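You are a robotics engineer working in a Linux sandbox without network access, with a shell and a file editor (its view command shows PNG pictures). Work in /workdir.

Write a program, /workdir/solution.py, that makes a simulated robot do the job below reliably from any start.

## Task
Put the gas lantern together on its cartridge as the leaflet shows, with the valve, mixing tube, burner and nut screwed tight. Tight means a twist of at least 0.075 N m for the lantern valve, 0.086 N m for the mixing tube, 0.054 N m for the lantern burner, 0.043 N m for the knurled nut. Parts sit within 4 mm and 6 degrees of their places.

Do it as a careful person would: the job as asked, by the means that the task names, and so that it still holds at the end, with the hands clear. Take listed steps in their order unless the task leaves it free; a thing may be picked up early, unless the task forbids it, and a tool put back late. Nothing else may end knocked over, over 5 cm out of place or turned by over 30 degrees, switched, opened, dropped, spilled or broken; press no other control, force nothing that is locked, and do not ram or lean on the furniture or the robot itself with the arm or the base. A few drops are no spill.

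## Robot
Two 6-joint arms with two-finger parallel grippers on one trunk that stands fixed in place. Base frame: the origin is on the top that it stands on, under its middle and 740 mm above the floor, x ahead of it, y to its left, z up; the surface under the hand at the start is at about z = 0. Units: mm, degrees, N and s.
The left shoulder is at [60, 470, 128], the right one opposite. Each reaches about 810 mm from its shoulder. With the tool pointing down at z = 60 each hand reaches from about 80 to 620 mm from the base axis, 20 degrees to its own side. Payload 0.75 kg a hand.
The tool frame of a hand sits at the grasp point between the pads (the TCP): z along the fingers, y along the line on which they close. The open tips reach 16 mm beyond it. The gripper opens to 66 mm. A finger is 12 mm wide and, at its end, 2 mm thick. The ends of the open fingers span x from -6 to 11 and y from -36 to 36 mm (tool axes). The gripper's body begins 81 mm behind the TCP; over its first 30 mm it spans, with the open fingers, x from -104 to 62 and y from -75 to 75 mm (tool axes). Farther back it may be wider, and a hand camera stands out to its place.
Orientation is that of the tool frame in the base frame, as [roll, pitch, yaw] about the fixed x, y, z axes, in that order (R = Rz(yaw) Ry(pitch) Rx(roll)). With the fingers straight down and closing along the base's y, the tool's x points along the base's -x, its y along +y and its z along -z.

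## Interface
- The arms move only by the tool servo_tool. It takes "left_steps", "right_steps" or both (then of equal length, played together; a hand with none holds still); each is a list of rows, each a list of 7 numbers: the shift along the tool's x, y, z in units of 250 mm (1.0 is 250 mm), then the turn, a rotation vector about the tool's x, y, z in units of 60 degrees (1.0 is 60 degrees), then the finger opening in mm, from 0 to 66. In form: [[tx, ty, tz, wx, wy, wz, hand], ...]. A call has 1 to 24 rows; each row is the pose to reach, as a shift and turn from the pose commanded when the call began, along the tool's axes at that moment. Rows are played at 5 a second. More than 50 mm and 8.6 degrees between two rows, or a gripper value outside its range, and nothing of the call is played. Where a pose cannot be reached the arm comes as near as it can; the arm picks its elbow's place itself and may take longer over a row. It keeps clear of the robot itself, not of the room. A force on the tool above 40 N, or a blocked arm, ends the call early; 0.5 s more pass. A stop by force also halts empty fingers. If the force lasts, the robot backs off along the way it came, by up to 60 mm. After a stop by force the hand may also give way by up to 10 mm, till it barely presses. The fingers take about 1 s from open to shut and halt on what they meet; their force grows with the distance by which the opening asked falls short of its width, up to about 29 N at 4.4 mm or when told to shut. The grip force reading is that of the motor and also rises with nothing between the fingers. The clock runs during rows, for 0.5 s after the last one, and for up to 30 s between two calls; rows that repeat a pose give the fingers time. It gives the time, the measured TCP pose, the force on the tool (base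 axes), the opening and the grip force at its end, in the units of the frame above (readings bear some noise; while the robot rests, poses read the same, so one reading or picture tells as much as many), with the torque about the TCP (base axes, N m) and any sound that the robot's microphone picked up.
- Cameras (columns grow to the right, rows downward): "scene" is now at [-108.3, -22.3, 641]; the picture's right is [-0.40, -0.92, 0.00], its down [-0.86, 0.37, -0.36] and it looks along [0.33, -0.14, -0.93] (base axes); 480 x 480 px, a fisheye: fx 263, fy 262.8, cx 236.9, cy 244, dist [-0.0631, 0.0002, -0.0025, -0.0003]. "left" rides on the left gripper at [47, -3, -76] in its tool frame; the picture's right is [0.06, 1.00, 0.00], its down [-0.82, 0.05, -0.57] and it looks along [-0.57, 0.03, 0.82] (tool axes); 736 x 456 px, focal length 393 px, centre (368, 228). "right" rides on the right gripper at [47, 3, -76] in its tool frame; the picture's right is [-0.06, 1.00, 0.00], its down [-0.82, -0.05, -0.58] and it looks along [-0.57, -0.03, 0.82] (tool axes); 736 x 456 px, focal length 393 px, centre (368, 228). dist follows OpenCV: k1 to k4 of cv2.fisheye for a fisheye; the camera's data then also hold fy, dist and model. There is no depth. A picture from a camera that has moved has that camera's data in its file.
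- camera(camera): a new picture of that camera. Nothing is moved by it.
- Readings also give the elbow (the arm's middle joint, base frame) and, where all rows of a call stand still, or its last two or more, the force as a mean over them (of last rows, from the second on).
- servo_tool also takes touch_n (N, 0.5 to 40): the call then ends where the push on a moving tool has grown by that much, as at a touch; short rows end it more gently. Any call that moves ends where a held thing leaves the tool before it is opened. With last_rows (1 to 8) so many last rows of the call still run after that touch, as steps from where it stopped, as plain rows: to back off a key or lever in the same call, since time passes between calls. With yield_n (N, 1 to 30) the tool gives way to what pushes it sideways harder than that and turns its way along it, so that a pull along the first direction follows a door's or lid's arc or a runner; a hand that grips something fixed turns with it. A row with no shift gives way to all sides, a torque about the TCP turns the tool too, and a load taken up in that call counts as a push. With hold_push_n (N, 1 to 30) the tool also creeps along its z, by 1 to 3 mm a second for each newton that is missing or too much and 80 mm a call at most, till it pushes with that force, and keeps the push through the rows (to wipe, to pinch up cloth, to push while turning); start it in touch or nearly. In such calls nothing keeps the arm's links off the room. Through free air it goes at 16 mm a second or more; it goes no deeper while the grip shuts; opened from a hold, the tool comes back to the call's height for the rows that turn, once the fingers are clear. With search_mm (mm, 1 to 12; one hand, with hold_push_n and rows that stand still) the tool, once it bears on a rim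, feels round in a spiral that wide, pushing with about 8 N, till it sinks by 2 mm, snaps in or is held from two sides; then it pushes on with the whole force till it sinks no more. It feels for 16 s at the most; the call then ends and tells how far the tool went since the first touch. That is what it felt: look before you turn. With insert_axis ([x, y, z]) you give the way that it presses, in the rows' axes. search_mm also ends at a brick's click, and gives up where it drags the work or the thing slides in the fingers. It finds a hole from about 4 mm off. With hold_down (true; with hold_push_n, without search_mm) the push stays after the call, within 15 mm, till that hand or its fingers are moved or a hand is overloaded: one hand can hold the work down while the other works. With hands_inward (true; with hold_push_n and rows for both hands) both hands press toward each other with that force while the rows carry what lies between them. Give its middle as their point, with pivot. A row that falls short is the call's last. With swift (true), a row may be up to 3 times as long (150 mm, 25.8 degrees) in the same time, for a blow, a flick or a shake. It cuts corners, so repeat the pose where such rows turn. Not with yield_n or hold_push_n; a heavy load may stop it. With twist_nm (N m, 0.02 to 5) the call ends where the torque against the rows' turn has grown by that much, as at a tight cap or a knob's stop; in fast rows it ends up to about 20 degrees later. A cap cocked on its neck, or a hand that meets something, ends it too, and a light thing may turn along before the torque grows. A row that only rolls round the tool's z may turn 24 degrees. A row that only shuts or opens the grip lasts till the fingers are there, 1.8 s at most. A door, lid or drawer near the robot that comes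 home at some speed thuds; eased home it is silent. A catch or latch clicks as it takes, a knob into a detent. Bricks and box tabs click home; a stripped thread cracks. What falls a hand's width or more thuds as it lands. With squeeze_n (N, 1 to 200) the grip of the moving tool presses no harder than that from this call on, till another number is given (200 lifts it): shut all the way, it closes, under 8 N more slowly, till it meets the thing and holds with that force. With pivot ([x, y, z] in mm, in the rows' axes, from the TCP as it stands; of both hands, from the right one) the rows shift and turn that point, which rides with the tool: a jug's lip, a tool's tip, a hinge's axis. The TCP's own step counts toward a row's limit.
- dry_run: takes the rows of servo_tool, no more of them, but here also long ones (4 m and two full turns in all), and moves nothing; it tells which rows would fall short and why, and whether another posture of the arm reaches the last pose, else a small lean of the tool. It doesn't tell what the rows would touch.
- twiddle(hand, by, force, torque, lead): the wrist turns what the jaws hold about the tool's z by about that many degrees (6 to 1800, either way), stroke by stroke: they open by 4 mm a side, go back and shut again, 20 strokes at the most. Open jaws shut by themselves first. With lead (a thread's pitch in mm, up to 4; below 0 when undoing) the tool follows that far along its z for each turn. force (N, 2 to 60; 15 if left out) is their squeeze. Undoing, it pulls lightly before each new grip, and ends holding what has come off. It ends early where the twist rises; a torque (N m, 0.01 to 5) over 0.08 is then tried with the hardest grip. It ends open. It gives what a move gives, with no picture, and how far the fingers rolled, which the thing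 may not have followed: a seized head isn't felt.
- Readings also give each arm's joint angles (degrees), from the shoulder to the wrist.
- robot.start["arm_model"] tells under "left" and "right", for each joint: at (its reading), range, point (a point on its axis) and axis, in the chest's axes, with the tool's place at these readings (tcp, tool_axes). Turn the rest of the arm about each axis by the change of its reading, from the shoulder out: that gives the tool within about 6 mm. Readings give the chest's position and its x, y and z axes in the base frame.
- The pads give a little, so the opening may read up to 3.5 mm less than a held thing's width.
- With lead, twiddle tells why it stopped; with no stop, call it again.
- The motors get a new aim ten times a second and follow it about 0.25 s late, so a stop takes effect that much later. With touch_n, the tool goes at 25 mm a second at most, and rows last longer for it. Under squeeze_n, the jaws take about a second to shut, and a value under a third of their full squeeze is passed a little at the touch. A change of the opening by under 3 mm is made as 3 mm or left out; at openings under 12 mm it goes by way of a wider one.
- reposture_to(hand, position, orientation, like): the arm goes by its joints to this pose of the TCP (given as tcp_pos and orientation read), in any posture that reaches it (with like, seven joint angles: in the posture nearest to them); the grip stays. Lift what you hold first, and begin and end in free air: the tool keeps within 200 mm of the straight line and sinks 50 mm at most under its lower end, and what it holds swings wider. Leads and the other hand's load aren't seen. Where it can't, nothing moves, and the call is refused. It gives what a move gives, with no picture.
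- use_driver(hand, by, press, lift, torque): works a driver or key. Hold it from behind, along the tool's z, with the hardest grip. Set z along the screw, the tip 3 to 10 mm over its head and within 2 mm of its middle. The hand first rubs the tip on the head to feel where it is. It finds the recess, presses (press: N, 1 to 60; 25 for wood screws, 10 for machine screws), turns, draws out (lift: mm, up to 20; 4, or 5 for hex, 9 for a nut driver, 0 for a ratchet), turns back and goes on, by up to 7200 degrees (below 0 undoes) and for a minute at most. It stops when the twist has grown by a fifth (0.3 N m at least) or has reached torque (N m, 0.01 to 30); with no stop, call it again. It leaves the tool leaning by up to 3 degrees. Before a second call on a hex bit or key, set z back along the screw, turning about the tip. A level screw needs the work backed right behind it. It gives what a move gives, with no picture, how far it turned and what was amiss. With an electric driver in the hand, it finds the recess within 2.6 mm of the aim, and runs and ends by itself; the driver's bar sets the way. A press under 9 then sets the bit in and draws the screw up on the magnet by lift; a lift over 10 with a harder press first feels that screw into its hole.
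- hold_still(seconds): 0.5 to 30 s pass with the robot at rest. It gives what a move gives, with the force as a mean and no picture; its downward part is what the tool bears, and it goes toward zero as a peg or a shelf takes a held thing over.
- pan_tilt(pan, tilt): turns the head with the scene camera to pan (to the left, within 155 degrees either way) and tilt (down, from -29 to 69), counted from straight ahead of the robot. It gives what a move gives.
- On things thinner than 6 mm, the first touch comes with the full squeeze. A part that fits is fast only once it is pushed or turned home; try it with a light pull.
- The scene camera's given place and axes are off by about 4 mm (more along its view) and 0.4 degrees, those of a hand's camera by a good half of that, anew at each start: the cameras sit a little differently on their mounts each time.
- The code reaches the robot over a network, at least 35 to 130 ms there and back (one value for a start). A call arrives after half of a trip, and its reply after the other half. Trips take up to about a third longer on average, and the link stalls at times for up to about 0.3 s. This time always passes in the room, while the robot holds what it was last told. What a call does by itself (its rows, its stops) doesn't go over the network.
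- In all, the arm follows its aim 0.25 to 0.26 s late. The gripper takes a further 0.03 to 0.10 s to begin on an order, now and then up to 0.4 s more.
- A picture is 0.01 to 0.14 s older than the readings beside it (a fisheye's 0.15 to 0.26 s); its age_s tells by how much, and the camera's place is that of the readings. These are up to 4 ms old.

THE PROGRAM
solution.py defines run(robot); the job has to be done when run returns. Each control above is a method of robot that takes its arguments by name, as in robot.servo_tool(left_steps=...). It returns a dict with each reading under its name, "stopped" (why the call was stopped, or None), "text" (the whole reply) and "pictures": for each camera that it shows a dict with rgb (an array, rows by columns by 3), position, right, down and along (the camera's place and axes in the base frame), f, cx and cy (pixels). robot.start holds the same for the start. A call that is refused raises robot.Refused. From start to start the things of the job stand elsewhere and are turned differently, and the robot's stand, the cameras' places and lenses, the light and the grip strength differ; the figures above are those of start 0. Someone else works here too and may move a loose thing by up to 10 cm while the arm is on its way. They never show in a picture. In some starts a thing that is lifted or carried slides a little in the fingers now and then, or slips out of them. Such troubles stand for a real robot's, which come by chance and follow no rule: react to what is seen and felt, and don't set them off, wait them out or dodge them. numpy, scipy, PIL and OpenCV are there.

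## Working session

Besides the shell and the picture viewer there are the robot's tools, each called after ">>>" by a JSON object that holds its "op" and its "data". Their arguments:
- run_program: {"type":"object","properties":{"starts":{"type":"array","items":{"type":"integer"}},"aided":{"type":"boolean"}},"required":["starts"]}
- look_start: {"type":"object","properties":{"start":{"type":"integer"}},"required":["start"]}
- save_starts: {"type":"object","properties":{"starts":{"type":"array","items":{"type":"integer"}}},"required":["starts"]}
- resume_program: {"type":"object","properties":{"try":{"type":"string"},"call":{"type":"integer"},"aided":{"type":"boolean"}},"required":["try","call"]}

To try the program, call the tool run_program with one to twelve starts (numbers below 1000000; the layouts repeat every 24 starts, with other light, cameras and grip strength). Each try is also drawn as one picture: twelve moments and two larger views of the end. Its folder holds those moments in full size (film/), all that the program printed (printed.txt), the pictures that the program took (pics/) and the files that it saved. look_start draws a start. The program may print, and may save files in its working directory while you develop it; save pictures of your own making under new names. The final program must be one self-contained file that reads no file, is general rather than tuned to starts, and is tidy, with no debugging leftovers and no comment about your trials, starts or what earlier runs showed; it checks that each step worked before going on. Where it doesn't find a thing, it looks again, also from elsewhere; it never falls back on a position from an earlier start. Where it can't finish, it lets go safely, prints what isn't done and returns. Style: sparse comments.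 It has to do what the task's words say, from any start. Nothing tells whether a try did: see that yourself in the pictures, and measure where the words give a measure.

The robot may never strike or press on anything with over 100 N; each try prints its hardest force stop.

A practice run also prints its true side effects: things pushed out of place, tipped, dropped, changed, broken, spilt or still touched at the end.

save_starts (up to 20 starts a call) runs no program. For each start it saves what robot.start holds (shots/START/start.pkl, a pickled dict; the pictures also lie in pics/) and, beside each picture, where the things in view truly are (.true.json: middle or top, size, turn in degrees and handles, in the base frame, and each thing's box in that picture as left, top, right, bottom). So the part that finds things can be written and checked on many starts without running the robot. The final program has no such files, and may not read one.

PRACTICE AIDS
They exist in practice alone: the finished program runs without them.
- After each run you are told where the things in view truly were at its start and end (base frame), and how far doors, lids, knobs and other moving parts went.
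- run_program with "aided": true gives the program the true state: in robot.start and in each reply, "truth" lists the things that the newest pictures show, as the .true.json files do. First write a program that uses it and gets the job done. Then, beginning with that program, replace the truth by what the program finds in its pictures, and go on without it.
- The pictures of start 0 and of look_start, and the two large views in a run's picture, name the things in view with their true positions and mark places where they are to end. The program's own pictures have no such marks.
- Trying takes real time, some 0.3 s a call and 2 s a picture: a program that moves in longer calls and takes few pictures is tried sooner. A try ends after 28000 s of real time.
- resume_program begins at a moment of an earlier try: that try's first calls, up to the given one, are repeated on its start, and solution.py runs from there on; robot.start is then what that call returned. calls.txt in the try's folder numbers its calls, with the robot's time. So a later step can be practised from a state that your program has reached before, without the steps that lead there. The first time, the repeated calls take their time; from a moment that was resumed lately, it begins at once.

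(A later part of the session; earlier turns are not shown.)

```bash
cd /workdir && cat src/c_arm.py
```

```text
# ---------------------------------------------------------------- arms

SHOULDER, ROLL = np.eye(6)[[1, 5]]
STIFFNESS = 2e5  # of the shoulder, N mm a radian


class Trouble(Exception):
    """A step did not work."""


def hand_axes(heading, lean=0.):
    """Fingers down, the camera looking toward heading; lean tips the fingers that way."""
    return rot(heading * UP) @ rot([0, -lean, 0]) @ np.diag([-1, 1, -1.])


def heading_of(T):
    return bearing(T[:, 1]) - np.pi / 2


class Arm:
    """One arm. Joint angles are as read; poses are true ones, as far as the filter knows them."""
    JOINTS = [0, 1, 3, 4, 5, 6]

    def __init__(self, robot, est, side):
        self.robot, self.est, self.side = robot, est, side
        model, chest = robot.start['arm_model'][side], np.array(robot.start['chest position'])
        self.zero = np.radians(model['at'])[self.JOINTS]
        self.points, self.axes = np.array(model['point'])[self.JOINTS] + chest, unit(np.array(model['axis'])[self.JOINTS])
        self.home = pose(model['tcp'] + chest, squared(model['tool_axes']))
        self.low, self.high = np.radians(model['range'])[self.JOINTS].T + np.array([[2 * DEG], [-2 * DEG]])
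        self.low[2] = 19 * DEG
        self.shoulder, self.sense = self.points[1], np.sign(self.axes[0, 2])
        self.base = Frame(est, sigma=np.array([6, 2, 1, .1 * DEG, .2 * DEG, 0]))
        self.slot = est.claim()
        est.forget(self.slot, np.array([.6, .6, .6, 1.5, 2.5, 3]) * DEG)
        self.tool = Frame(est, self)
        self.held = self.hold = self.grasp = self.taken = self.heading = self.view = None
        self.parked = self.calibrated = False
        self.read(robot.start)
        self.aim, self.opening = self.q + self.friction(self.q)[0], min(self.width, 66.)
        mount = inv(self.chain(self.q)[0]) @ View(robot.start['pictures'][side]).given
        self.eye = Frame(est, self.tool, mount, spread(2, 2.5, .25, .25))

    def chain(self, q):
        """The nominal tool pose, and a point and the direction of each joint's axis."""
        R, t, P, A = np.eye(3), np.zeros(3), np.zeros((6, 3)), np.zeros((6, 3))
        for j in range(6):
            P[j], A[j] = R @ self.points[j] + t, R @ self.axes[j]
            R = R @ rot(self.axes[j] * (q[j] - self.zero[j]))
            t = P[j] - R @ self.points[j]
        return pose(t, R) @ self.home, P, A

    def slopes(self, q):
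        T, P, A = self.chain(q)
        return T, np.c_[np.cross(A, T[:3, 3] - P), A].T

    def locate(self):
        B, J = self.base.locate()
        T, P, A = self.chain(self.q + self.est.x[self.slot])
        A = A @ B[:3, :3].T
        J[:, self.slot] = np.c_[np.cross(apply(B, P), A), A].T
        return B @ T, J

    def at(self, q):
        return self.base.local @ self.chain(q + self.est.x[self.slot])[0]

    def above(self, T):
        return self.at(self.q)[2, 3] - T[2, 3]

    def solve(self, T, seed=None):
        """The joint angles that put the tool at T, or None."""
        T, offsets = inv(self.base.local) @ T, self.est.x[self.slot]
        if seed is None:
            waist = self.radial(T[:3, 3] - 200 * T[:3, 2])
            seed = np.r_[self.sense * waist, np.radians([10, 80, 0, 90]), self.sense * wrap(waist - heading_of(T))]
        q = seed.copy()
        for _ in range(14):
            now, J = self.slopes(q + offsets)
            miss = gap(T, now)
            if np.abs(miss * [1, 1, 1, 300, 300, 300]).max() < .02:
                return q
            step = np.linalg.lstsq(J, miss, rcond=None)[0]
            q = np.clip(q + step / max(1, np.abs(step).max() / .5), self.low, self.high)
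        return None

    def within_reach(self, T):
        """T, with the tool leaning outward about its finger tips if the arm needs that."""
        tips = apply(T, 16 * UP)
        for lean in range(0, 40, 2):
            leaning = pose(tips, rot(lean * DEG * toward(self.radial(tips) - np.pi / 2))) @ pose(-tips) @ T
            q = self.solve(leaning)
            if q is not None and q[2] > self.low[2] + DEG:
                return leaning
        raise Trouble('out of reach')

    def radial(self, point):
        return bearing(point - self.shoulder)

    def read(self, reply):
        """Takes in a reply; the tool's pose sharpens the rounded joint angles."""
        self.reply, self.width = reply, reply[self.side + '_gripper_width']
        roll, pitch, yaw = np.radians(reply[self.side + '_orientation'])
        told = pose(reply[self.side + '_tcp_pos'], rot([0, 0, yaw]) @ rot([0, pitch, 0]) @ rot([roll, 0, 0]))
        q = np.radians(reply[self.side + '_joint angles'])[self.JOINTS]
        T, J = self.slopes(q)
        weight = 1 / spread(.1, .1, .04, .04)
        self.q = q + np.linalg.lstsq(np.vstack([J * weight[:, None], np.eye(6) / (.035 * DEG)]),
                                     np.r_[gap(told, T) * weight, np.zeros(6)], rcond=None)[0]
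        self.est.forget(self.tool.slot, spread(.12, .15, .035, .035))

    def friction(self, q):
        """Middle and half width of the band by which each joint trails its command."""
        reach = np.linalg.norm((self.chain(q)[1][4] - self.shoulder)[:2])
        return (np.array([0, .45 - .0037 * reach, -.38, 0, 0, 0]) * DEG,
                np.array([.08, .22 + .0019 * reach, .17, .13, .06, .12]) * DEG)

    def play(self, steps, aim, **options):
        """Plays rows that end at aim; tells why they were cut short, if they were."""
        try:
            self.read(self.robot.servo_tool(**{self.side + '_steps': steps}, **options))
        except self.robot.Refused as refusal:
            raise Trouble(refusal)
        stopped = self.reply['stopped'] or ('out of reach' if 'out of reach' in self.reply['text'] else None)
        self.aim = self.q.copy() if stopped else aim
        return stopped

    def send(self, aims, opening=None, **options):
        """Commands the joints along aims."""
        if opening is not None:
            self.opening = float(np.clip(opening, 0, 66))
        rows = []
        for a, b in zip([self.aim] + list(aims), aims):
            rates = np.array([self.slopes(q)[1] @ (b - a) for q in np.linspace(a, b, 5)])
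            n = int(max(np.linalg.norm(rates[:, :3], axis=1).max() / 38, np.abs(b - a)[:5].max() / (5 * DEG),
                        np.linalg.norm(rates[:, 3:], axis=1).max() / (7 * DEG))) + 1
            rows += [a + (b - a) * (k + 1) / n for k in range(n)]
        for k in range(0, len(rows), 24):
            back = inv(self.chain(self.aim)[0])
            steps = [gap(back @ self.chain(q)[0], np.eye(4)) for q in rows[k:k + 24]]
            steps = [[*(d[:3] / 250).tolist(), *(d[3:] / (60 * DEG)).tolist(), self.opening] for d in steps]
            stopped = self.play(steps, rows[k:k + 24][-1], **options)
            if stopped:
                raise Trouble(stopped)

    def follow(self, path, opening=None):
        """Leads the joints along path, commanding ahead of their friction."""
        begin = last = self.q
        aims = []
        for q in path:
            middle, half = self.friction(q)
            side = np.sign(q - last) * (np.abs(q - last) > .04 * DEG)
            if not aims:
                aims.append(last + self.friction(last)[0] + side * half)
            aims.append(q + middle + side * half)
            begin, last = last, q
        self.send(aims + aims[-1:], opening)
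        miss = (self.q - last) * (np.abs(last - begin) > .3 * DEG)
        self.aim = self.aim + miss * np.clip(np.abs(miss) / DEG, .25, 1)

    def glide(self, T, step=12.):
        """Goes straight to T."""
        start, path = self.at(self.q), [self.q]
        d = gap(T, start)
        n = int(max(np.linalg.norm(d[:3]) / step, np.linalg.norm(d[3:]) / (6 * DEG))) + 1
        for k in range(n):
            S = moved(start, d * (k + 1) / n)
            q = self.solve(S, path[-1])
            path.append(self.solve(self.within_reach(S), path[-1]) if q is None and k < n - 1 else q)
            if path[-1] is None:
                raise Trouble('out of reach')
        self.follow(path[1:])

    def poise(self, T, point, tries=4):
        """Gets ready to come down to T by the shoulder alone; a fading shake frees the other joints of friction."""
        goal = self.solve(T, self.q)
        if goal is None:
            raise Trouble('out of reach')
        # A nearly straight elbow follows its aim only loosely.
        loose = np.clip(55 * DEG / goal[2], 1, 1.6) ** 2
        J = self.slopes(goal)[1]
        hover, (middle, half) = goal + SHOULDER * 4 * loose / J[2, 1], self.friction(goal)
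        shake = np.array([.35, 0, .6, -.6 * np.sign(J[:2, 0] @ J[:2, 3]), -.7 * np.sign(J[:2, 2] @ J[:2, 4]), .4])
        for _ in range(tries):
            off = hover[1] - self.q[1]
            rows = [hover + middle + SHOULDER * np.sign(off) * half[1]] * 2 if abs(off * J[2, 1]) > 1.5 else []
            self.send(rows + [hover + middle + k * shake * DEG for k in (1, -.85, .7, -.55, .4, -.3, .2, -.1, 0)])
            self.aim = self.aim + .8 * (self.q - hover) / [1, 1, loose, 1, loose, 1] * (1 - SHOULDER * (.6 if rows else 1))
            miss = apply(T, point) - apply(self.at(self.q + SHOULDER * (goal[1] - self.q[1])), point)
            log('   poise', miss, (self.q - hover) / DEG)  #D
            if np.linalg.norm(miss[:2]) < .5 * loose and abs((hover[1] - self.q[1]) * J[2, 1]) < 3 * loose:
                break

    def sink(self, depth, push=0., rows=4):
        """Lowers the tool by the shoulder alone; what it meets is pressed by about push (N) more."""
        lever = self.slopes(self.q)[1][2, 1]
        middle, half = self.friction(self.q)
        edge = self.q[1] + middle[1] + half[1]
        ends = np.linspace(edge, edge - (depth + push * lever ** 2 / STIFFNESS) / lever, rows)
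        self.send([self.aim + SHOULDER * (end - self.aim[1]) for end in [*ends, ends[-1]]])

    def roll(self, angle, step=20 * DEG, **options):
        """Turns the hand about its own z; tells whether the twist stopped it."""
        n = int(np.ceil(abs(angle) / step))
        for k in range(0, n, 22):
            turns = angle / n * np.arange(1, min(22, n - k) + 1)
            steps = [[0, 0, 0, 0, 0, float(turn / (60 * DEG)), self.opening] for turn in [*turns, turns[-1]]]
            stopped = self.play(steps, self.aim + ROLL * self.sense * turns[-1], **options)
            if stopped and 'torque' not in stopped:
                raise Trouble(stopped)
            if stopped:
                return True
        return False

    @property
    def rolled(self):
        return self.sense * self.q[5]

    def twist(self):
        """The torque with which the hand turns clockwise."""
        return -self.chain(self.q)[0][:3, 2] @ self.robot.hold_still(seconds=.8)[self.side + '_wrist_torque']

    def ease(self, fully=False):
        """Stops pressing; if fully, also by what the shoulder's friction would keep up."""
        middle, half = self.friction(self.q)
        self.send([self.q + middle - .8 * fully * SHOULDER * half] * 2)

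    def grip(self, opening, rows=5, **options):
        self.send([self.aim] * rows, opening, **options)

    def body(self, opening=None):
        """Points that outline the fingers and the hand, in the tool frame."""
        half = (self.opening if opening is None else opening) / 2
        fingers = [(x, s * (half + y), z) for s in (1, -1) for z, xs, y in
                   ((16, (-2, 8), 2), (-2, (-9, 12), 10), (-21, (-16, 0, 17), 19), (-45, (-24, -7, 10, 28), 26),
                    (-65, (-24, -7, 10, 28), 34)) for x in xs]
        rail = [(x, y, -81) for x in range(-36, 37, 18) for y in np.linspace(-75, 75, 9)]
        spine = [(x, y, -81) for x in (-104, -87, -70, -53, 62) for y in (-34, -17, 0, 17, 34)]
        upper = [(x, y, z) for x, y in ((-36, 75), (36, 75), (0, 75), (-104, 34), (-104, 0), (62, 34), (62, 0))
                 for y in {y, -y} for z in (-115, -150)]
        return np.array(fingers + rail + spine + upper + [(47, y, -68) for y in (-18, 0, 18)] + [(0, 0, -200)], float)
```

```bash
cd /workdir && cat src/d_cell.py
```

```text
# ---------------------------------------------------------------- the table

FAINT = ('guard', 'globe')
# What is added to a fit's score: faint edges score low, straight ones are met by chance.
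ALLOWANCE = {'guard': .1, 'globe': .19, 'burner': .05, 'holder': -.12}
# Upright cylinders (radius, top) that enclose a part.
TIERS = {'cartridge': [(76, 10), (57, 62), (42, 78), (18, 86), (5, 95)], 'valve': [(36, 26), (16, 30), (8, 44)],
         'holder': [(31, 12), (7, 25)], 'tube': [(14, 28), (7, 55)], 'burner': [(12, 19), (7, 94)],
         'shield': [(33, 3), (11, 14)], 'hood': [(47, 5), (32, 9), (18, 25)]}
# How a part may rest, as the height of its foot, its tilt and its spin; the jet may lie on its holder.
STANDING = (0, 0, 0)
FALLEN = {'valve': [(16, 90, 0)], 'jet': [(5.6, 90, 30), (17.3, 90, 30)], 'tube': [(13.75, 90, 0), (19.8, 106.7, 0)],
          'burner': [(13.8, 96.7, 0)], 'mantle': [(14, 90, 0)], 'guard': [(37.9, 90, 0)], 'globe': [(29.9, 90, 0)],
          'nut': [(12.9, 90, 0)]}
TABLE_EDGE = -62


class Part(Frame):
    def __init__(self, est, name):
        super().__init__(est)
        self.name, self.shape = name, SHAPES[name]
        self.found = self.done = False
        self.leads, self.last, self.misses, self.searches = [], None, 0, 0
        self.tried, self.turned, self.likeness = [], 0., 0.

    @property
    def foot(self):
        return self.T[:3, 3]

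    @property
    def middle(self):
        return apply(self.T, self.shape.height / 2 * UP)

    @property
    def lying(self):
        return self.parent is None and self.T[2, 2] < .5

    @property
    def stance(self):
        """The frame in which it is taken: upright, or along its axis with x down."""
        axis = self.T[:3, 2]
        side = unit(np.cross(UP, axis))
        return pose(self.foot, np.c_[np.cross(side, axis), side, axis]) if self.lying else pose(self.foot)

    @property
    def hull(self):
        return np.vstack([CIRCLE * self.shape.radius + z * self.shape.height * UP for z in (0, .5, 1)] + [[0, 0, 0]])

    @property
    def cylinders(self):
        """Upright cylinders (x, y, radius, foot, top) that enclose it."""
        radius, height = self.shape.radius, self.shape.height
        tiers, (x, y, z) = TIERS.get(self.name, [(radius, height)]), self.foot
        if self.lying:
            return [(*apply(self.T, k * height * UP)[:2], tiers[0][0], 0, radius + tiers[0][0]) for k in (.15, .5, .85)]
        return [(x, y, r, z, z + top) for r, top in tiers]

    @property
    def slack(self):
        """How far it may have moved unseen: on the table, on another part or in the fingers."""
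        if self.parent is None:
            return np.diag(spread(2, .1, .05, 2))
        if isinstance(self.parent, Part):
            return np.diag(spread(1, 1.5, 1.2, 2))
        lever = np.eye(6)
        lever[:3, 3:] = -skew(self.local[:3, 3] - 14 * UP)
        slack = lever * np.r_[1.5, .3, 1.5, np.radians([.8, 2, .8])]
        # Glass shows too faintly for pictures to tell more than how far it slid down.
        return np.c_[.15 * slack, np.r_[1.5 * self.local[:3, 2], 0, 0, 0]] if self.name == 'globe' else slack

    def set_down(self, foot, yaw, posture, reach):
        height, tilt, spin = posture
        T = pose(foot * [1, 1, 0] + height * UP, rot(yaw * UP) @ rot([0, tilt * DEG, 0]) @ rot(spin * DEG * UP))
        self.put(None, T, spread(reach, .3, .5, 6) if tilt else spread(reach, .15, .1, 6 * (self.name == 'holder')))

    def shown_by(self, fit):
        """How surely a fit shows this part."""
        return 0. if fit is None else fit.score - 1.2 / np.sqrt(fit.count) + ALLOWANCE.get(self.name, 0)

    def lose(self):
        if self.parent or self.last is None:
            self.last, self.searches = self.middle * [1, 1, 0], 0
        self.found, self.misses, self.leads = False, 0, [(1, self.last)]
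        self.set_down(self.last, 0, STANDING, 0)


def seen_as(T, sigma):
    """The covariance, in a camera's axes, of deviations in the axes of T."""
    M = np.kron(np.eye(2), T[:3, :3]) * sigma
    return M @ M.T


def fit_noise(shape, T):
    """What a fitted pose may be off by through the shape's model."""
    sight, size = T[:3, 3] * max(.003, .06 / shape.radius), max(2 * shape.radius, shape.height)
    noise = np.diag(np.r_[[.08] * 3, [.12 / size] * 3] ** 2)
    noise[:3, :3] += np.outer(sight, sight)
    return noise


def off_mast(P):
    """The least distance of the points from the robot's mast and its foot."""
    x, y, z = P.T
    return min(np.hypot(x + .2 * (z - 80), y).min() - 24, np.linalg.norm(P - [10, 0, 35], axis=1).min() - 50)


def off_cylinders(P, cylinders):
    x, y, radius, foot, top = np.array([(0, 0, 42, 0, 25), *cylinders]).T[:, :, None]
    return np.max([np.hypot(P[:, 0] - x, P[:, 1] - y) - radius, P[:, 2] - top, foot - P[:, 2]], 0).min()


class Cell:
    """The robot and what it knows of the table."""

    def __init__(self, robot):
        self.robot, self.est = robot, Filter()
        self.arms = [Arm(robot, self.est, side) for side in ('left', 'right')]
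        self.parts = {name: Part(self.est, name) for name in SHAPES}
        self.cartridge = self.parts['cartridge']
        self.leaflet = self.first = None

    def stack(self):
        return [self.cartridge] + [part for part in self.parts.values() if part.parent is self.cartridge]

    # ---- looking

    def snap(self, arm):
        view = View(self.robot.camera(camera=arm.side)['pictures'][arm.side])
        doubt = np.trace(self.est.P[arm.slot, arm.slot])
        self.est.loosen(arm.tool.slot, np.r_[[150 * doubt] * 3, [doubt / 2] * 3])
        fingers = Fingers(arm.width)
        T, H = self.est.relative(arm.eye, arm.tool)
        if arm.held is None and arm.width > 15:
            fit = self.best_fit(view, fingers, [(T, H @ self.est.P @ H.T + np.diag(spread(.1, .1, .05, .05) ** 2))])
            if fit and fit.score > .45:
                self.est.absorb(arm.eye, arm.tool, fit, np.diag(spread(.2, .2, .15, .15) ** 2), 40)
        view.cover([apply(inv(arm.eye.local), outline) for outline in fingers.outlines])
        view.maps, view.arm, arm.view = None, arm, view
        return view

    def best_fit(self, view, shape, guesses, others=()):
        """The best fit for any of the guesses, each a pose and its covariance."""
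        tries = sorted(((score, start, T, cov) for T, cov in guesses
                        for score, start in scan(view, shape, T, cov, others)), key=lambda t: -t[0])
        fits = [Fit(view, shape, start, T, cov, others) for _, start, T, cov in tries[:5 + len(guesses) // 2]]
        return max((fit for fit in fits if fit.count >= 20), key=lambda fit: fit.merit, default=None)

    def in_front(self, view, part, T):
        """The known parts that may hide a part at T."""
        back, others = inv(view.arm.eye.T), []
        middle = apply(T, part.shape.height / 2 * UP)
        for other in self.parts.values():
            if other.found and other is not part:
                S = back @ other.T
                centre = apply(S, other.shape.height / 2 * UP)
                sizes = sum(np.hypot(p.shape.radius, p.shape.height / 2) / np.linalg.norm(c)
                            for p, c in ((part, middle), (other, centre)))
                if np.linalg.norm(unit(centre) - unit(middle)) < sizes * 1.2:
                    others.append((other.shape, S))
        return others

    def in_sight(self, view, part, spot=None):
        """The share of a part's edges that the view would show."""
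        T = inv(view.arm.eye.T) @ (part.T if spot is None else pose(spot))
        middle = apply(T, part.shape.height / 2 * UP)
        if middle[2] < 40 or np.abs(view.project(middle) / view.size - .5).max() > .75:
            return 0.
        whole = len(view.outline(part.shape, T, 6)[0])
        return view.outline(part.shape, T, 6, self.in_front(view, part, T))[3].sum() / max(whole, 1)

    def track(self, view, part, fixed=False):
        """Measures a part near where it is expected, which is beyond doubt if fixed; tells whether it was seen."""
        eye, mover, held = view.arm.eye, self.cartridge if part.done else part, part is view.arm.held
        T, H = self.est.relative(eye, part)
        noise, others = fit_noise(part.shape, T), self.in_front(view, part, T)
        cov, slack, scale = H @ self.est.P @ H.T + noise, H[:, mover.slot] @ mover.slack, 1
        fit = self.best_fit(view, part.shape, [(T, cov + slack @ slack.T)], others)
        sure = min(.45, part.likeness - .05) if held and part.name not in FAINT else .45
        if part.shown_by(fit) < .55 and not (fixed or part.name == 'globe' and part.parent):
            swung = [inv(eye.local) @ pose(14 * UP, rot([0, a * DEG, 0])) @ pose(-14 * UP) @ part.local for a in (20, -20)]
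            far = self.best_fit(view.halved(), part.shape, [(S, cov + 12 * slack @ slack.T) for S in [T] + swung * held],
                                others)
            far = far and self.best_fit(view, part.shape, [(far.T, cov + slack @ slack.T)], others)
            if part.shown_by(far) > sure + .02 and (fit is None or far.score > fit.score + .06):
                fit, scale = far, 3.5
        # A load is known to be there, so faint edges will do if they lie just where they should.
        faint = part.shown_by(fit) < (.28 if part.done else .33)
        if faint and not (held and part.shown_by(fit) > .15):
            return False
        if not self.est.absorb(eye, part, fit, noise, 10 if faint else 25):
            if fixed or faint or part.shown_by(fit) < sure or part.done and fit.count < 60:
                return False
            self.est.loosen(mover.slot, scale * mover.slack)
            self.est.absorb(eye, part, fit, noise)
        part.misses = 0
        if held:
            part.likeness = max(part.shown_by(fit), .36)
        return True

    def discover(self, view, part, spots):
        """Looks for a part on the table near any of the spots; one that was lost may have fallen over."""
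        eye, half, lost = view.arm.eye, part.shape.height / 2, part.last is not None
        postures = [STANDING] + FALLEN.get(part.name, []) * lost

        def guess(spot, yaw, posture, reach):
            part.set_down(spot - half * np.sin(posture[1] * DEG) * toward(yaw), yaw, posture, reach)
            T, H = self.est.relative(eye, part)
            return T, H @ self.est.P @ H.T + fit_noise(part.shape, T)

        def place(fit):
            T = eye.T @ fit.T
            posture = min(postures, key=lambda p: abs(p[0] - T[2, 3]) + abs(p[1] - np.arccos(T[2, 2].clip(-1, 1)) / DEG))
            return apply(T, half * UP), bearing(T[:, 2 if posture[1] else 0]), posture

        ways = [(yaw, STANDING) for yaw in np.radians(range(0, 180, 20 if part.name == 'holder' else 180))]
        ways += product(np.radians(range(0, 360, 15)), postures[1:2])
        part.found = False
        fit = self.best_fit(view.greens() if part.name == 'globe' else view, part.shape,
                            [guess(spot, *way, 14) for spot, way in product(spots, ways)])
        if fit and (lost or part.name == 'globe'):
            spot, yaw, posture = place(fit)
            ways = product(yaw + np.radians([0, 6, -6, 180, 174, 186]), postures[1:]) if posture[1] else [(yaw, posture)]
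            fit = self.best_fit(view, part.shape, [guess(spot, *way, 3) for way in ways], self.in_front(view, part, fit.T))
        part.likeness = part.shown_by(fit)
        if part.likeness < max(.46 - .05 * (part.searches + lost), .37) or fit.share < .6 or fit.count < 25:
            return False
        guess(*place(fit), 28)
        rivals, spot = self.rivals(part.middle, part), part.middle * [1, 1, 0]
        if any(other.likeness > part.likeness for other in rivals) or self.screened(view, spot) or spot[0] < TABLE_EDGE:
            return False
        part.found = self.est.absorb(eye, part, fit, fit_noise(part.shape, fit.T), 40)
        for other in rivals:
            other.found = not part.found
        return part.found

    def screened(self, view, spot):
        """Tells whether the mast or the leaflet stands between the camera and a spot."""
        return self.room(np.linspace(spot + 10 * UP, view.arm.eye.T[:3, 3], 30), []) < 0

    def rivals(self, spot, part):
        """The other parts on the table that leave no room for this one at a spot."""
        radius = part.shape.radius - (7 if part.last is None else 15)
        return [other for other in self.parts.values() if other.found and other.parent is None and other is not part
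                and {part.name, other.name} != {'jet', 'holder'}
                and np.linalg.norm((other.middle - spot)[:2]) < other.shape.radius + radius]

    def overview(self, parts):
        """Ranks the places where the scene camera may show each of the parts."""
        view = View(self.robot.camera(camera='scene')['pictures']['scene'])
        back, self.first = inv(view.given), self.first or view
        table = np.median(view.tint(apply(back, np.mgrid[0:400:15, -400:400:15, :1].reshape(3, -1).T)), 0)
        if self.leaflet is None:
            self.leaflet = find_leaflet(view, table)
        tiles = [np.array([x, y, 0.]) for x in range(-25, 480, 70) for y in range(-490, 491, 70)]
        screens = self.obstacles(*(part for part in self.parts.values() if part not in self.stack() or not self.cartridge.found))
        news = [(strength, spot) for strength, spot in novelties(view, self.first, table)
                if off_cylinders(np.linspace(spot + 10 * UP, view.given[:3, 3], 80), screens) > 6]
        for part in parts:
            leads = []
            for tile, yaw in product(tiles, range(0, 90, 30 if part.name == 'holder' else 90)):
                T = back @ pose(tile, rot(yaw * DEG * UP))
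                leads += [(score - .15 * off_colour(view, part.name, S, table), (view.given @ S)[:3, 3] * [1, 1, 0])
                          for score, S in scan(view, part.shape, T, seen_as(back, np.array([17, 16, 0, 0, 0, 0])))]
            if part.last is not None:
                leads = [(score + (.1 if np.linalg.norm(spot - part.last) < 125 else -.15), spot) for score, spot in leads]
                leads += [(.35 + strength - np.linalg.norm(spot - part.last) / 1200, spot) for strength, spot in news]
                fair = sorted(score for score, _ in leads)[-8]
                leads += [(fair, part.last + 56 * spot) for spot in [0 * UP, *CIRCLE[::2], *1.75 * CIRCLE[1::2]]]
            part.leads = []
            for score, spot in sorted(leads, key=lambda lead: -lead[0]):
                if (spot[0] > TABLE_EDGE and self.room(spot[None] + 12 * UP, []) > 3
                        and all(np.linalg.norm(spot - other) > 28 for _, other in part.leads)):
                    part.leads.append((score, spot))

    def survey(self, parts):
        """Looks at the best leads with the hands till the parts are found."""
        for _ in range(7 + len(parts)):
            for part in parts:
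                part.leads = [(score, spot) for score, spot in part.leads
                              if all(other.likeness < .5 for other in self.rivals(spot, part))]
            missing = sorted((part for part in parts if part.leads and not part.found), key=lambda p: -p.leads[0][0])
            if not missing:
                break
            part, tried = missing[0], missing[0].leads[0]
            height, spins = part.shape.height, np.roll([0, 40, -40, 80, -80], -part.searches)
            for arm in sorted(self.arms, key=lambda arm: np.linalg.norm(tried[1] - arm.shoulder)):
                if not arm.held and self.face(arm, tried[1] + height / 2 * UP, 215 + height / 3, spins):
                    view = self.snap(arm)
                    self.refresh(view)
                    for other in missing:
                        self.check_leads(view, other)
                    break
            part.leads = [lead for lead in part.leads if lead is not tried]

    def check_leads(self, view, part):
        back = inv(view.arm.eye.T)
        near = [lead for lead in part.leads[:40] if np.linalg.norm(apply(back, lead[1])) < 360
                and self.in_sight(view, part, lead[1]) > (.8 if part.last is None else .55)][:5]
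        if near and not self.discover(view, part, [spot for _, spot in near]):
            part.leads = [(score - .1 * any(spot is s for _, s in near), spot) for score, spot in part.leads]
            part.leads.sort(key=lambda lead: -lead[0])

    def refresh(self, view, but=None):
        """Measures the known parts on the table that the view shows well; notes those that are gone."""
        for part in self.parts.values():
            if part.found and part.parent is None and part is not but:
                distance, share = np.linalg.norm(part.foot - view.arm.eye.T[:3, 3]), self.in_sight(view, part)
                if distance < 380 and share > .6 and not self.screened(view, part.foot) and not self.track(view, part):
                    part.misses += distance < 330 and share > .8
                    if part.misses > 1:
                        log('GONE', part.name)  #D
                        part.lose()

    def calibrate(self, arm):
        """Looks at the cartridge from several sides to learn the arm's errors."""
        part, seen = self.cartridge, 0
        for spin, lean, opening in ((0, 0, 66), (65, 0, 50), (-65, 0, 40), (0, 22, 60), (30, 10, 66), (-30, 10, 66)):
            if seen == 4 or not (part.found or part.leads):
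                break
            spot = part.foot if part.found else part.leads[0][1]
            if not self.face(arm, spot + 60 * UP, 250, [spin], [lean, lean + 15], opening):
                continue
            view = self.snap(arm)
            if (part.found and self.track(view, part)) or self.discover(view, part, [spot]):
                seen += 1
            elif len(part.leads) > 1 and spin < 0:
                part.leads.pop(0)
        if seen < 3:
            raise Trouble('the cartridge was not found')
        arm.calibrated = True

    # ---- moving

    def obstacles(self, *ignored):
        """Upright cylinders around everything that stands about."""
        rows = [(*arm.shoulder[:2], radius, 0, top) for arm in self.arms for radius, top in ((100, 45), (60, 165))]
        for part in self.parts.values():
            if part in ignored or any(part is arm.held for arm in self.arms):
                continue
            if part.found:
                rows += part.cylinders
            elif part.leads:
                rows.append((*part.leads[0][1][:2], part.shape.radius + 12, 0, part.shape.height))
        return rows

    def room(self, P, obstacles):
        """The least distance of the points from the obstacles, the mast and the leaflet."""
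        least = min(off_cylinders(P, obstacles), off_mast(P))
        if self.leaflet is not None:
            x, y, z = apply(inv(self.leaflet), P).T
            least = min(least, np.max([np.abs(x) - 218, .45 * z - .89 * y - 8, y - 200, z - 272], 0).min())
        return least

    def elbow_room(self, arm, q, hull, obstacles):
        """The room of the forearm, and that by which the robot, going by its readings, keeps the hand off the mast."""
        T, P, _ = arm.chain(q)
        limbs = np.vstack([np.linspace(P[2], P[4], 10), np.linspace(P[4], apply(T, -150 * UP), 3)])
        return min(self.room(limbs, obstacles) - 40, off_mast(apply(T, hull)))

    def clearance(self, arm, q, hull, obstacles):
        P = apply(arm.at(q), hull)
        return min(self.room(P, obstacles), P[:, 2].min(), self.elbow_room(arm, q, hull, obstacles))

    def hull(self, arm, opening=None):
        """Points that outline a hand with its load, in the tool frame."""
        if arm.held is None:
            return arm.body(opening)
        return np.vstack([arm.body(arm.width), apply(arm.held.local, arm.held.hull)])

    def travel(self, arm, T, opening=None):
        for other in self.arms:
            if other is not arm:
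                self.park(other)
        self.go(arm, T, opening)

    def go(self, arm, T, opening=None):
        """Takes the hand to T through free air, by the way that leaves most room."""
        goal = arm.solve(T)
        if goal is None:
            raise Trouble('out of reach')
        hull, obstacles = self.hull(arm, max(arm.opening, opening or 0)), self.obstacles()

        def stations(q):
            S = arm.at(q)
            inward, level = -toward(arm.radial(S[:3, 3])), max(arm.at(arm.q)[2, 3], T[2, 3]) + 20 - S[2, 3]
            shifts = [up * UP + back * inward for up, back in
                      ((50, 0), (110, 0), (level, 0), (0, 110), (50, 130), (180, 0), (110, 200))] + [-90 * S[:3, 2]]
            vias = [arm.solve(pose(shift) @ S, q) for shift in shifts]
            return [[]] + [[via] for via in vias if via is not None]

        def length(path):
            return sum(np.abs(b - a)[:5].max() for a, b in zip(path, path[1:]))

        ends, best = [(self.clearance(arm, q, hull, obstacles), q) for q in (arm.q, goal)], (-np.inf, None)
        for path in sorted(([arm.q] + a + b + [goal] for a, b in product(stations(arm.q), stations(goal))), key=length):
            way = np.vstack([np.linspace(a, b, int(np.abs(b - a).max() / (3 * DEG)) + 2)[1:] for a, b in zip(path, path[1:])])
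            spare = np.inf
            for q in way:
                wanted = min(35, *(room + 60 * np.abs(q - end)[:5].max() for room, end in ends))
                spare = min(spare, self.clearance(arm, q, hull, obstacles) - wanted)
                if spare < best[0]:
                    break
            if spare > best[0]:
                best = (spare, path)
            if spare > -3:
                break
        path = best[1]
        ease = goal + (path[-2] - goal) * min(.5, 1.2 * DEG / np.abs(path[-2] - goal).max(initial=1e-6))
        arm.parked = False
        log('   travel spare %.0f via %d' % (best[0], len(path) - 2))  #D
        arm.follow([via for via in path[1:-1] for _ in range(2)] + [ease, goal], opening)

    def park(self, arm):
        if not arm.parked:
            self.go(arm, pose(arm.shoulder * [1, 1, 0] + [190, 0, 250], hand_axes(0)))
            arm.parked = True

    def face(self, arm, point, distance, spins, leans=(0, 15, 30), opening=66):
        """Takes the camera to where it shows a point between the fingers; tells whether there is such a place."""
        hull, obstacles = self.hull(arm, opening), self.obstacles()
        for extra, lean, spin in product((0, 45, 90), leans, spins):
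            R = hand_axes(arm.radial(point) + spin * DEG, lean * DEG)
            T = pose(point - R @ (arm.eye.local[:3, 3] + (distance + extra) * np.array([-.42, 0, .91])), R)
            q = arm.solve(T)
            if q is not None and self.clearance(arm, q, hull, obstacles) > 22 and apply(T, hull)[:, 2].min() > 110:
                self.travel(arm, T, opening)
                return True
        return False
```

```bash
cd /workdir && sed -n 1,300p src/e_job.py
```

```text
# ---------------------------------------------------------------- the job

class Hold:
    """The finger tips take a part at the height tips, side and past from its axis, and then read width.

    They come from above, on a slant that begins shy short of that place.
    """

    def __init__(self, tips, width, opening, side=0., past=0., shy=0., squeeze=200, leans=(0, 15, 30, 45)):
        self.tips, self.width, self.opening, self.side, self.past, self.shy = tips, width, opening, side, past, shy
        self.squeeze, self.leans = squeeze, np.radians(leans)

    def tool(self, stance, heading, lean):
        R, corner = hand_axes(heading, lean), 7.5 if lean >= 0 else -1.7
        x, depth = corner * abs(np.sin(lean)), np.clip(abs(lean) / DEG - 55, 0, 24) / 8
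        height = (self.tips if abs(lean) < 120 * DEG else 5.5) + (corner - x) * np.sin(lean)
        place = height * UP + self.past * np.sign(lean) * toward(heading)
        return stance @ pose(place + R @ [-x, self.side, depth - 16], R)

    def run_up(self, part, T):
        """The shift from the tool pose T to where the open fingers are clear of the part."""
        return headroom(part, T) * UP - self.shy * unit(T[:3, 2] * [1, 1, 0])


class Step:
    """Where a part goes.

    It is centred on the part onto. Its foot has to find its way in at the heights gates, comes to lie at rest and
    ends at home, down a thread of 1 mm pitch if twist (N m) is to make it tight.
    """

    def __init__(self, onto, gates, rest, home=None, twist=0.):
        self.onto, self.gates, self.rest, self.home, self.twist = onto, gates, rest, home or rest, twist
        self.turns = self.rest - self.home


LEAFLET = {
    'valve': Step('cartridge', [95], 89.2, 86, .075),
    'jet': Step('valve', [129.5], 120.5),
    'seat': Step('valve', [141.5, 129.5], 116.3),
    'tube': Step('valve', [141.5, 129.5], 122.4, 119.2, .086),
    'burner': Step('tube', [174], 168.4, 165.2, .054),
    'mantle': Step('burner', [259], 184),
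    'guard': Step('seat', [130.5, 124.5], 118.7),
    'globe': Step('seat', [190.5, 124.8], 118.7),
    'shield': Step('burner', [259], 218.8),
    'hood': Step('burner', [259], 224.2),
    'nut': Step('burner', [259], 256, 249.3, .043),
}
UPRIGHT = {
    'valve': Hold(32.5, 14.9, 30), 'jet': Hold(10, 11.2, 26), 'seat': Hold(9.5, 1.5, 16, side=40.9),
    'tube': Hold(9, 26.6, 42), 'burner': Hold(6, 23, 40), 'mantle': Hold(10, 27.3, 42, squeeze=4),
    'guard': Hold(61, 3, 16, side=36.2, leans=(45, 55, 65)),
    'globe': Hold(77, 58.5, 66, shy=24, squeeze=20, leans=(15, 30, 45, 55, 65)),
    'shield': Hold(5.5, 20.7, 38), 'hood': Hold(15, 35, 52), 'nut': Hold(5, 25, 40),
}
STEEP = (58, 72, -58, -70)
LYING = {
    'valve': Hold(33, 14.9, 28, leans=STEEP), 'jet': Hold(10.5, 11.7, 22, leans=STEEP),
    'tube': Hold(32, 13.2, 28, leans=STEEP), 'burner': Hold(4, 23, 38, leans=STEEP),
    'mantle': Hold(9, 27.3, 42, squeeze=4, leans=STEEP),
    'guard': Hold(58, 3, 22, side=36.2, past=9, shy=38, leans=(45, 56, -45, -58)),
    'globe': Hold(80, 58.5, 66, squeeze=20, leans=STEEP), 'nut': Hold(2, 25, 38, leans=STEEP),
}
FEELERS = [0 * UP, 0 * UP, *1.7 * CIRCLE[[0, 6, 2, 8, 4, 10]], *3.2 * CIRCLE[[1, 7, 3, 9, 5, 11]]]


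def hold_of(part):
    return (LYING if part.lying else UPRIGHT)[part.name]


def headroom(part, T):
    """How far above the tool pose T open fingers are clear of a part."""
    return max(apply(part.T, part.hull)[:, 2].max() - apply(T, 16 * UP)[2] + 8, 20)


class Job(Cell):
    def __init__(self, robot):
        super().__init__(robot)
        self.jet, self.holder = self.parts['jet'], self.parts['holder']
        self.refound = False
        self.stow_jet()

    def stow_jet(self):
        self.jet.put(self.holder, pose(4 * UP), spread(.1, .2, .3))

    def top(self):
        return max(part.foot[2] + part.shape.height for part in self.stack())

    def axis(self, part, z):
        """The point at the height z on the axis that a part is to be centred on."""
        base = self.parts[LEAFLET[part.name].onto]
        return apply(base.T, (z - base.foot[2]) * UP)

    def over_lantern(self, part):
        return np.linalg.norm((part.foot - self.cartridge.foot)[:2]) < 22

    # ---- planning

    def best_heading(self, arm, part, stance, lean, lift, near, headings=None):
        """The best rating and heading with which the arm can hold a part at stance, and lift above it."""
        hold, radial, best = hold_of(part), arm.radial(stance[:3, 3]), (-np.inf, None)
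        hull, obstacles, everything = arm.body(hold.opening), self.obstacles(part, *near), self.obstacles(part)
        hand, bend = hull[:, 2] < -30, (30 if part.lying else 16) * DEG
        for heading in radial + np.arange(-165, 166, 15) * DEG if headings is None else headings:
            T = hold.tool(stance, heading, lean)
            P, away = apply(T, hull), lift * UP if lift else hold.run_up(part, T)
            room = min(P[hand, 2].min(), *(self.room(P + k * away, obstacles) for k in (0, .5, 1)))
            rating = -3 * abs(wrap(heading_of(T) - radial)) - 6 * abs(lean)
            if room < -4 * part.lying or P[:, 2].min() < -1 or min(room, 22) + rating <= best[0]:
                continue
            ends = [arm.solve(T), arm.solve(pose(away) @ T)]
            if off_cylinders(P[hand], everything) < 3 or any(q is None for q in ends):
                continue
            spare = min(self.elbow_room(arm, q, hull, everything) for q in ends)
            strain = max(6 * abs(q[3]) + 20 * max(40 * DEG - q[2], 0) + 50 * max(bend - abs(q[4]), 0) for q in ends)
            # The robot keeps the hand's body away from the arm's own foot.
            strain += max(178 - np.linalg.norm((apply(T, -100 * UP) - arm.shoulder)[:2]), 0)
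            if spare > 0:
                best = max(best, (min(room, spare, 22) + rating - strain - 15 * (ends[0][4] * ends[1][4] < 0), heading))
        return best

    def plan(self, part, onward=True):
        """The arm that is to take a part, its lean, and its headings at the part and onward at the lantern; or None."""
        step, best = LEAFLET[part.name], (-np.inf, None)
        on_holder = part is self.jet and part.middle[2] > 11
        near = self.stack() if part.parent is self.cartridge else [self.holder] if on_holder else []
        leans = hold_of(part).leans
        if not onward:
            # The guard can only be entered at an end, so it is then taken at its foot.
            leans = np.pi * np.sign(leans) - leans if part.name == 'guard' else np.radians([90, -90, 115, -115, 65, -65])
        for arm, lean in product(self.arms, leans):
            headings, there = None, (0, None)
            if part.lying:
                headings = np.pi * (lean < 0) + np.radians([0] if part is self.jet else [0, 14, -14])
            elif part is self.jet:
                headings = bearing(part.T[:, 0]) + np.arange(6) * np.pi / 3
            if onward:
                there = self.best_heading(arm, part, pose(self.axis(part, step.home)), lean,
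                                          self.top() - step.home + 16, self.stack())
            if there[0] + 22 > best[0]:
                here = self.best_heading(arm, part, part.stance, lean, None, near, headings)
                rating = here[0] + there[0] - 3 * part.tried.count((arm, lean)) ** 2
                rating -= 8 * (lean > 0) if part.lying else 6 * (step.twist * lean > 0)
                if rating > best[0]:
                    best = (rating, (arm, lean, here[1], there[1]))
        if best[1]: log('plan', part.name, '%.1f' % best[0], best[1][0].side, np.degrees(best[1][1:3 + onward]), 'lying' * int(part.lying))  #D
        return best[1]

    def holding(self, arm, foot, heading):
        """The tool pose that has the held part upright at foot."""
        local = arm.held.local
        up = local[:3, 2]
        side = unit(np.array([0, 1., 0]) - up[1] * up)
        R = rot(heading * UP) @ np.array([np.cross(side, up), side, up])
        return pose(foot - R @ local[:3, 3], R)

    def marks(self, view):
        """The firm parts of the lantern that a view shows best, each with its share in sight."""
        shares = [(self.in_sight(view, part), part) for part in self.stack()
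                  if part is self.cartridge or part.done and part.name not in FAINT]
        return sorted((pair for pair in shares if pair[0] > .15), key=lambda pair: -pair[0])[:3]

    def vantage(self, arm, T, heading):
        """A pose beside T from which the camera shows the lantern past the load; another one after each miss."""
        now, goal, choices = arm.q, arm.solve(T), [(-np.inf, T)]
        hull, obstacles = self.hull(arm), self.obstacles()
        nods = (0, 25) if T[2, 0] < -.75 else (0,)
        for nod, distance, turn in product(nods, (25, 70, 130, 200), (0, 40, -40, 80, -80)):
            distance += arm.held.shape.radius
            S = pose(nod * UP - distance * toward(heading + turn * DEG)) @ T @ pose(R=rot([0, nod * DEG, 0]))
            q = arm.solve(S)
            if q is None or q[4] * goal[4] < 0 or abs(q[3] - goal[3]) > 1:
                continue
            if self.clearance(arm, q, hull, obstacles) > 10:
                arm.q = q
                rating = min(sum(share for share, _ in self.marks(arm.view)), 1.3) - distance / 250 - nod / 80
                arm.q = now
                choices.append((rating, S))
        choices.sort(key=lambda choice: -choice[0])
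        log('   vantage %.2f' % choices[0][0], choices[0][1][:3, 3] - T[:3, 3], arm.held.misses)  #D
        return choices[arm.held.misses % len(choices)][1]

    # ---- taking

    def watch(self, arm, part):
        """Measures a part and the lantern in a new picture; tells for each whether it was seen."""
        view, held, lantern = self.snap(arm), False, False
        if part is arm.held:
            caged = part.name == 'globe' and part.foot[2] < LEAFLET['globe'].gates[0]
            self.est.loosen(part.slot, .2 * part.slack * (not caged))
            held = caged or self.track(view, part)
        for _, mark in self.marks(view):
            lantern |= self.track(view, mark, lantern)
        return held if part is arm.held else self.track(view, part), lantern

    def straddle(self, arm, part, heading, lean):
        """Brings the open fingers down around a part."""
        hold, sought = hold_of(part), self.holder if part.parent is self.holder else part
        away = hold.run_up(part, hold.tool(part.stance, heading, lean))

        def aim(shift, back=0):
            return arm.within_reach(pose(shift) @ hold.tool(part.stance, heading, lean) @ pose(-back * UP))

        self.travel(arm, aim(away, 40), hold.opening)
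        self.refresh(self.confirm(arm, sought), sought)
        arm.glide(aim(away), 8)
        self.confirm(arm, sought)
        log('   hover miss', gap(arm.at(arm.q), aim(away))[:3])  #D
        if np.linalg.norm(gap(arm.at(arm.q), aim(away))[:2]) > (hold.opening - hold.width) / 6:
            arm.poise(aim(away), 14 * UP, tries=2)
        arm.glide(aim(5 * UP), 5)
        log('   down miss', gap(arm.at(arm.q), aim(5 * UP))[:3])  #D

    def confirm(self, arm, part):
        """Measures a part that is about to be taken; gives the view."""
        view = self.snap(arm)
        if not self.track(view, part):
            self.withdraw(arm, 50)
            self.doubt(arm, part)
            raise Trouble('it is not where it was')
        return view

    def doubt(self, arm, part):
        """Has a part that was missed looked for again."""
        if part.parent is self.cartridge:
            self.inspect(arm, part)
        else:
            part.lose()

    def close_on(self, arm, part, heading, lean):
        hold = arm.hold = hold_of(part)
        T = hold.tool(part.stance, heading, lean)
        for tolerance in (3.5, 3.5, 3.5, 4.5, 4.5, np.inf):
            arm.poise(T, 14 * UP)
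            arm.sink(arm.above(T))
            arm.ease()
            if abs(arm.above(T)) < tolerance:
                arm.grip(0, 7, squeeze_n=hold.squeeze)
                if abs(arm.above(T)) < tolerance + 1:
                    break
                log('   regrip', arm.above(T))  #D
                arm.grip(hold.opening)
        log('   closed', gap(arm.at(arm.q), T)[:3], 'width', arm.width)  #D
        if abs(arm.width - hold.width) > 2.5:
            arm.grip(hold.opening)
            self.withdraw(arm, headroom(part, T) + 20)
            self.doubt(arm, part)
            raise Trouble('the fingers did not get hold of it')
        on_corners = part is self.jet and arm.width > 12
        held = inv(arm.tool.T) @ part.stance @ pose(R=rot((heading + on_corners * 30 * DEG) * UP))
        held[1, 3] = -hold.side
        part.put(arm.tool, held, .6 * spread(1, 1, 1, 1))
        self.est.loosen(part.slot, .7 * part.slack)
        part.found, arm.held, arm.grasp = True, part, arm.width

    def take(self, part):
        """Picks a part up; gives the arm that holds it."""
        plan = self.plan(part)
        if part.lying and (plan is None or part.tried.count(plan[:2]) > 1):
            plan = self.plan(part, onward=False) or plan
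        if not plan:
            raise Trouble('no arm can take it to the lantern')
        arm, lean, heading, arm.heading = plan
        part.tried.append((arm, lean))
        self.straddle(arm, part, heading, lean)
        self.close_on(arm, part, heading, lean)
        if self.over_lantern(part):
            self.lift_off(arm)
        else:
            arm.taken = arm.at(arm.q)
            arm.glide(raised(arm.taken, 13))
            arm.glide(arm.within_reach(raised(arm.taken, 13) @ pose(-25 * UP)))
        self.track(self.snap(arm), part)
        log('held', part.local[:3, 3], np.degrees(np.arcsin(part.local[:2, 2])), 'width', arm.width, tru(part.name))  #D
        checkpoint(self, part.name + '_held')  #D
        if arm.heading is None:
            self.lay_out(arm)
            raise Trouble('it had fallen awkwardly and was laid down elsewhere')
        return arm

    def withdraw(self, arm, distance):
        arm.glide(arm.within_reach(arm.at(arm.q) @ pose(-distance * UP)))

    def lift_off(self, arm):
        """Raises a load above the lantern."""
        arm.glide(arm.within_reach(raised(arm.at(arm.q), max(self.top() + 12 - arm.held.foot[2], 1))))

    def put_back(self, arm):
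        """Sets a load down where it was taken."""
        part = arm.held
        self.travel(arm, arm.within_reach(raised(arm.taken, 20) @ pose(-25 * UP)))
        arm.glide(raised(arm.taken, 20))
        arm.glide(raised(arm.taken, 5), 4)
        arm.poise(arm.taken, 14 * UP, tries=2)
        arm.sink(arm.above(arm.taken), 1)
        self.leave(arm)
        part.lose()
```

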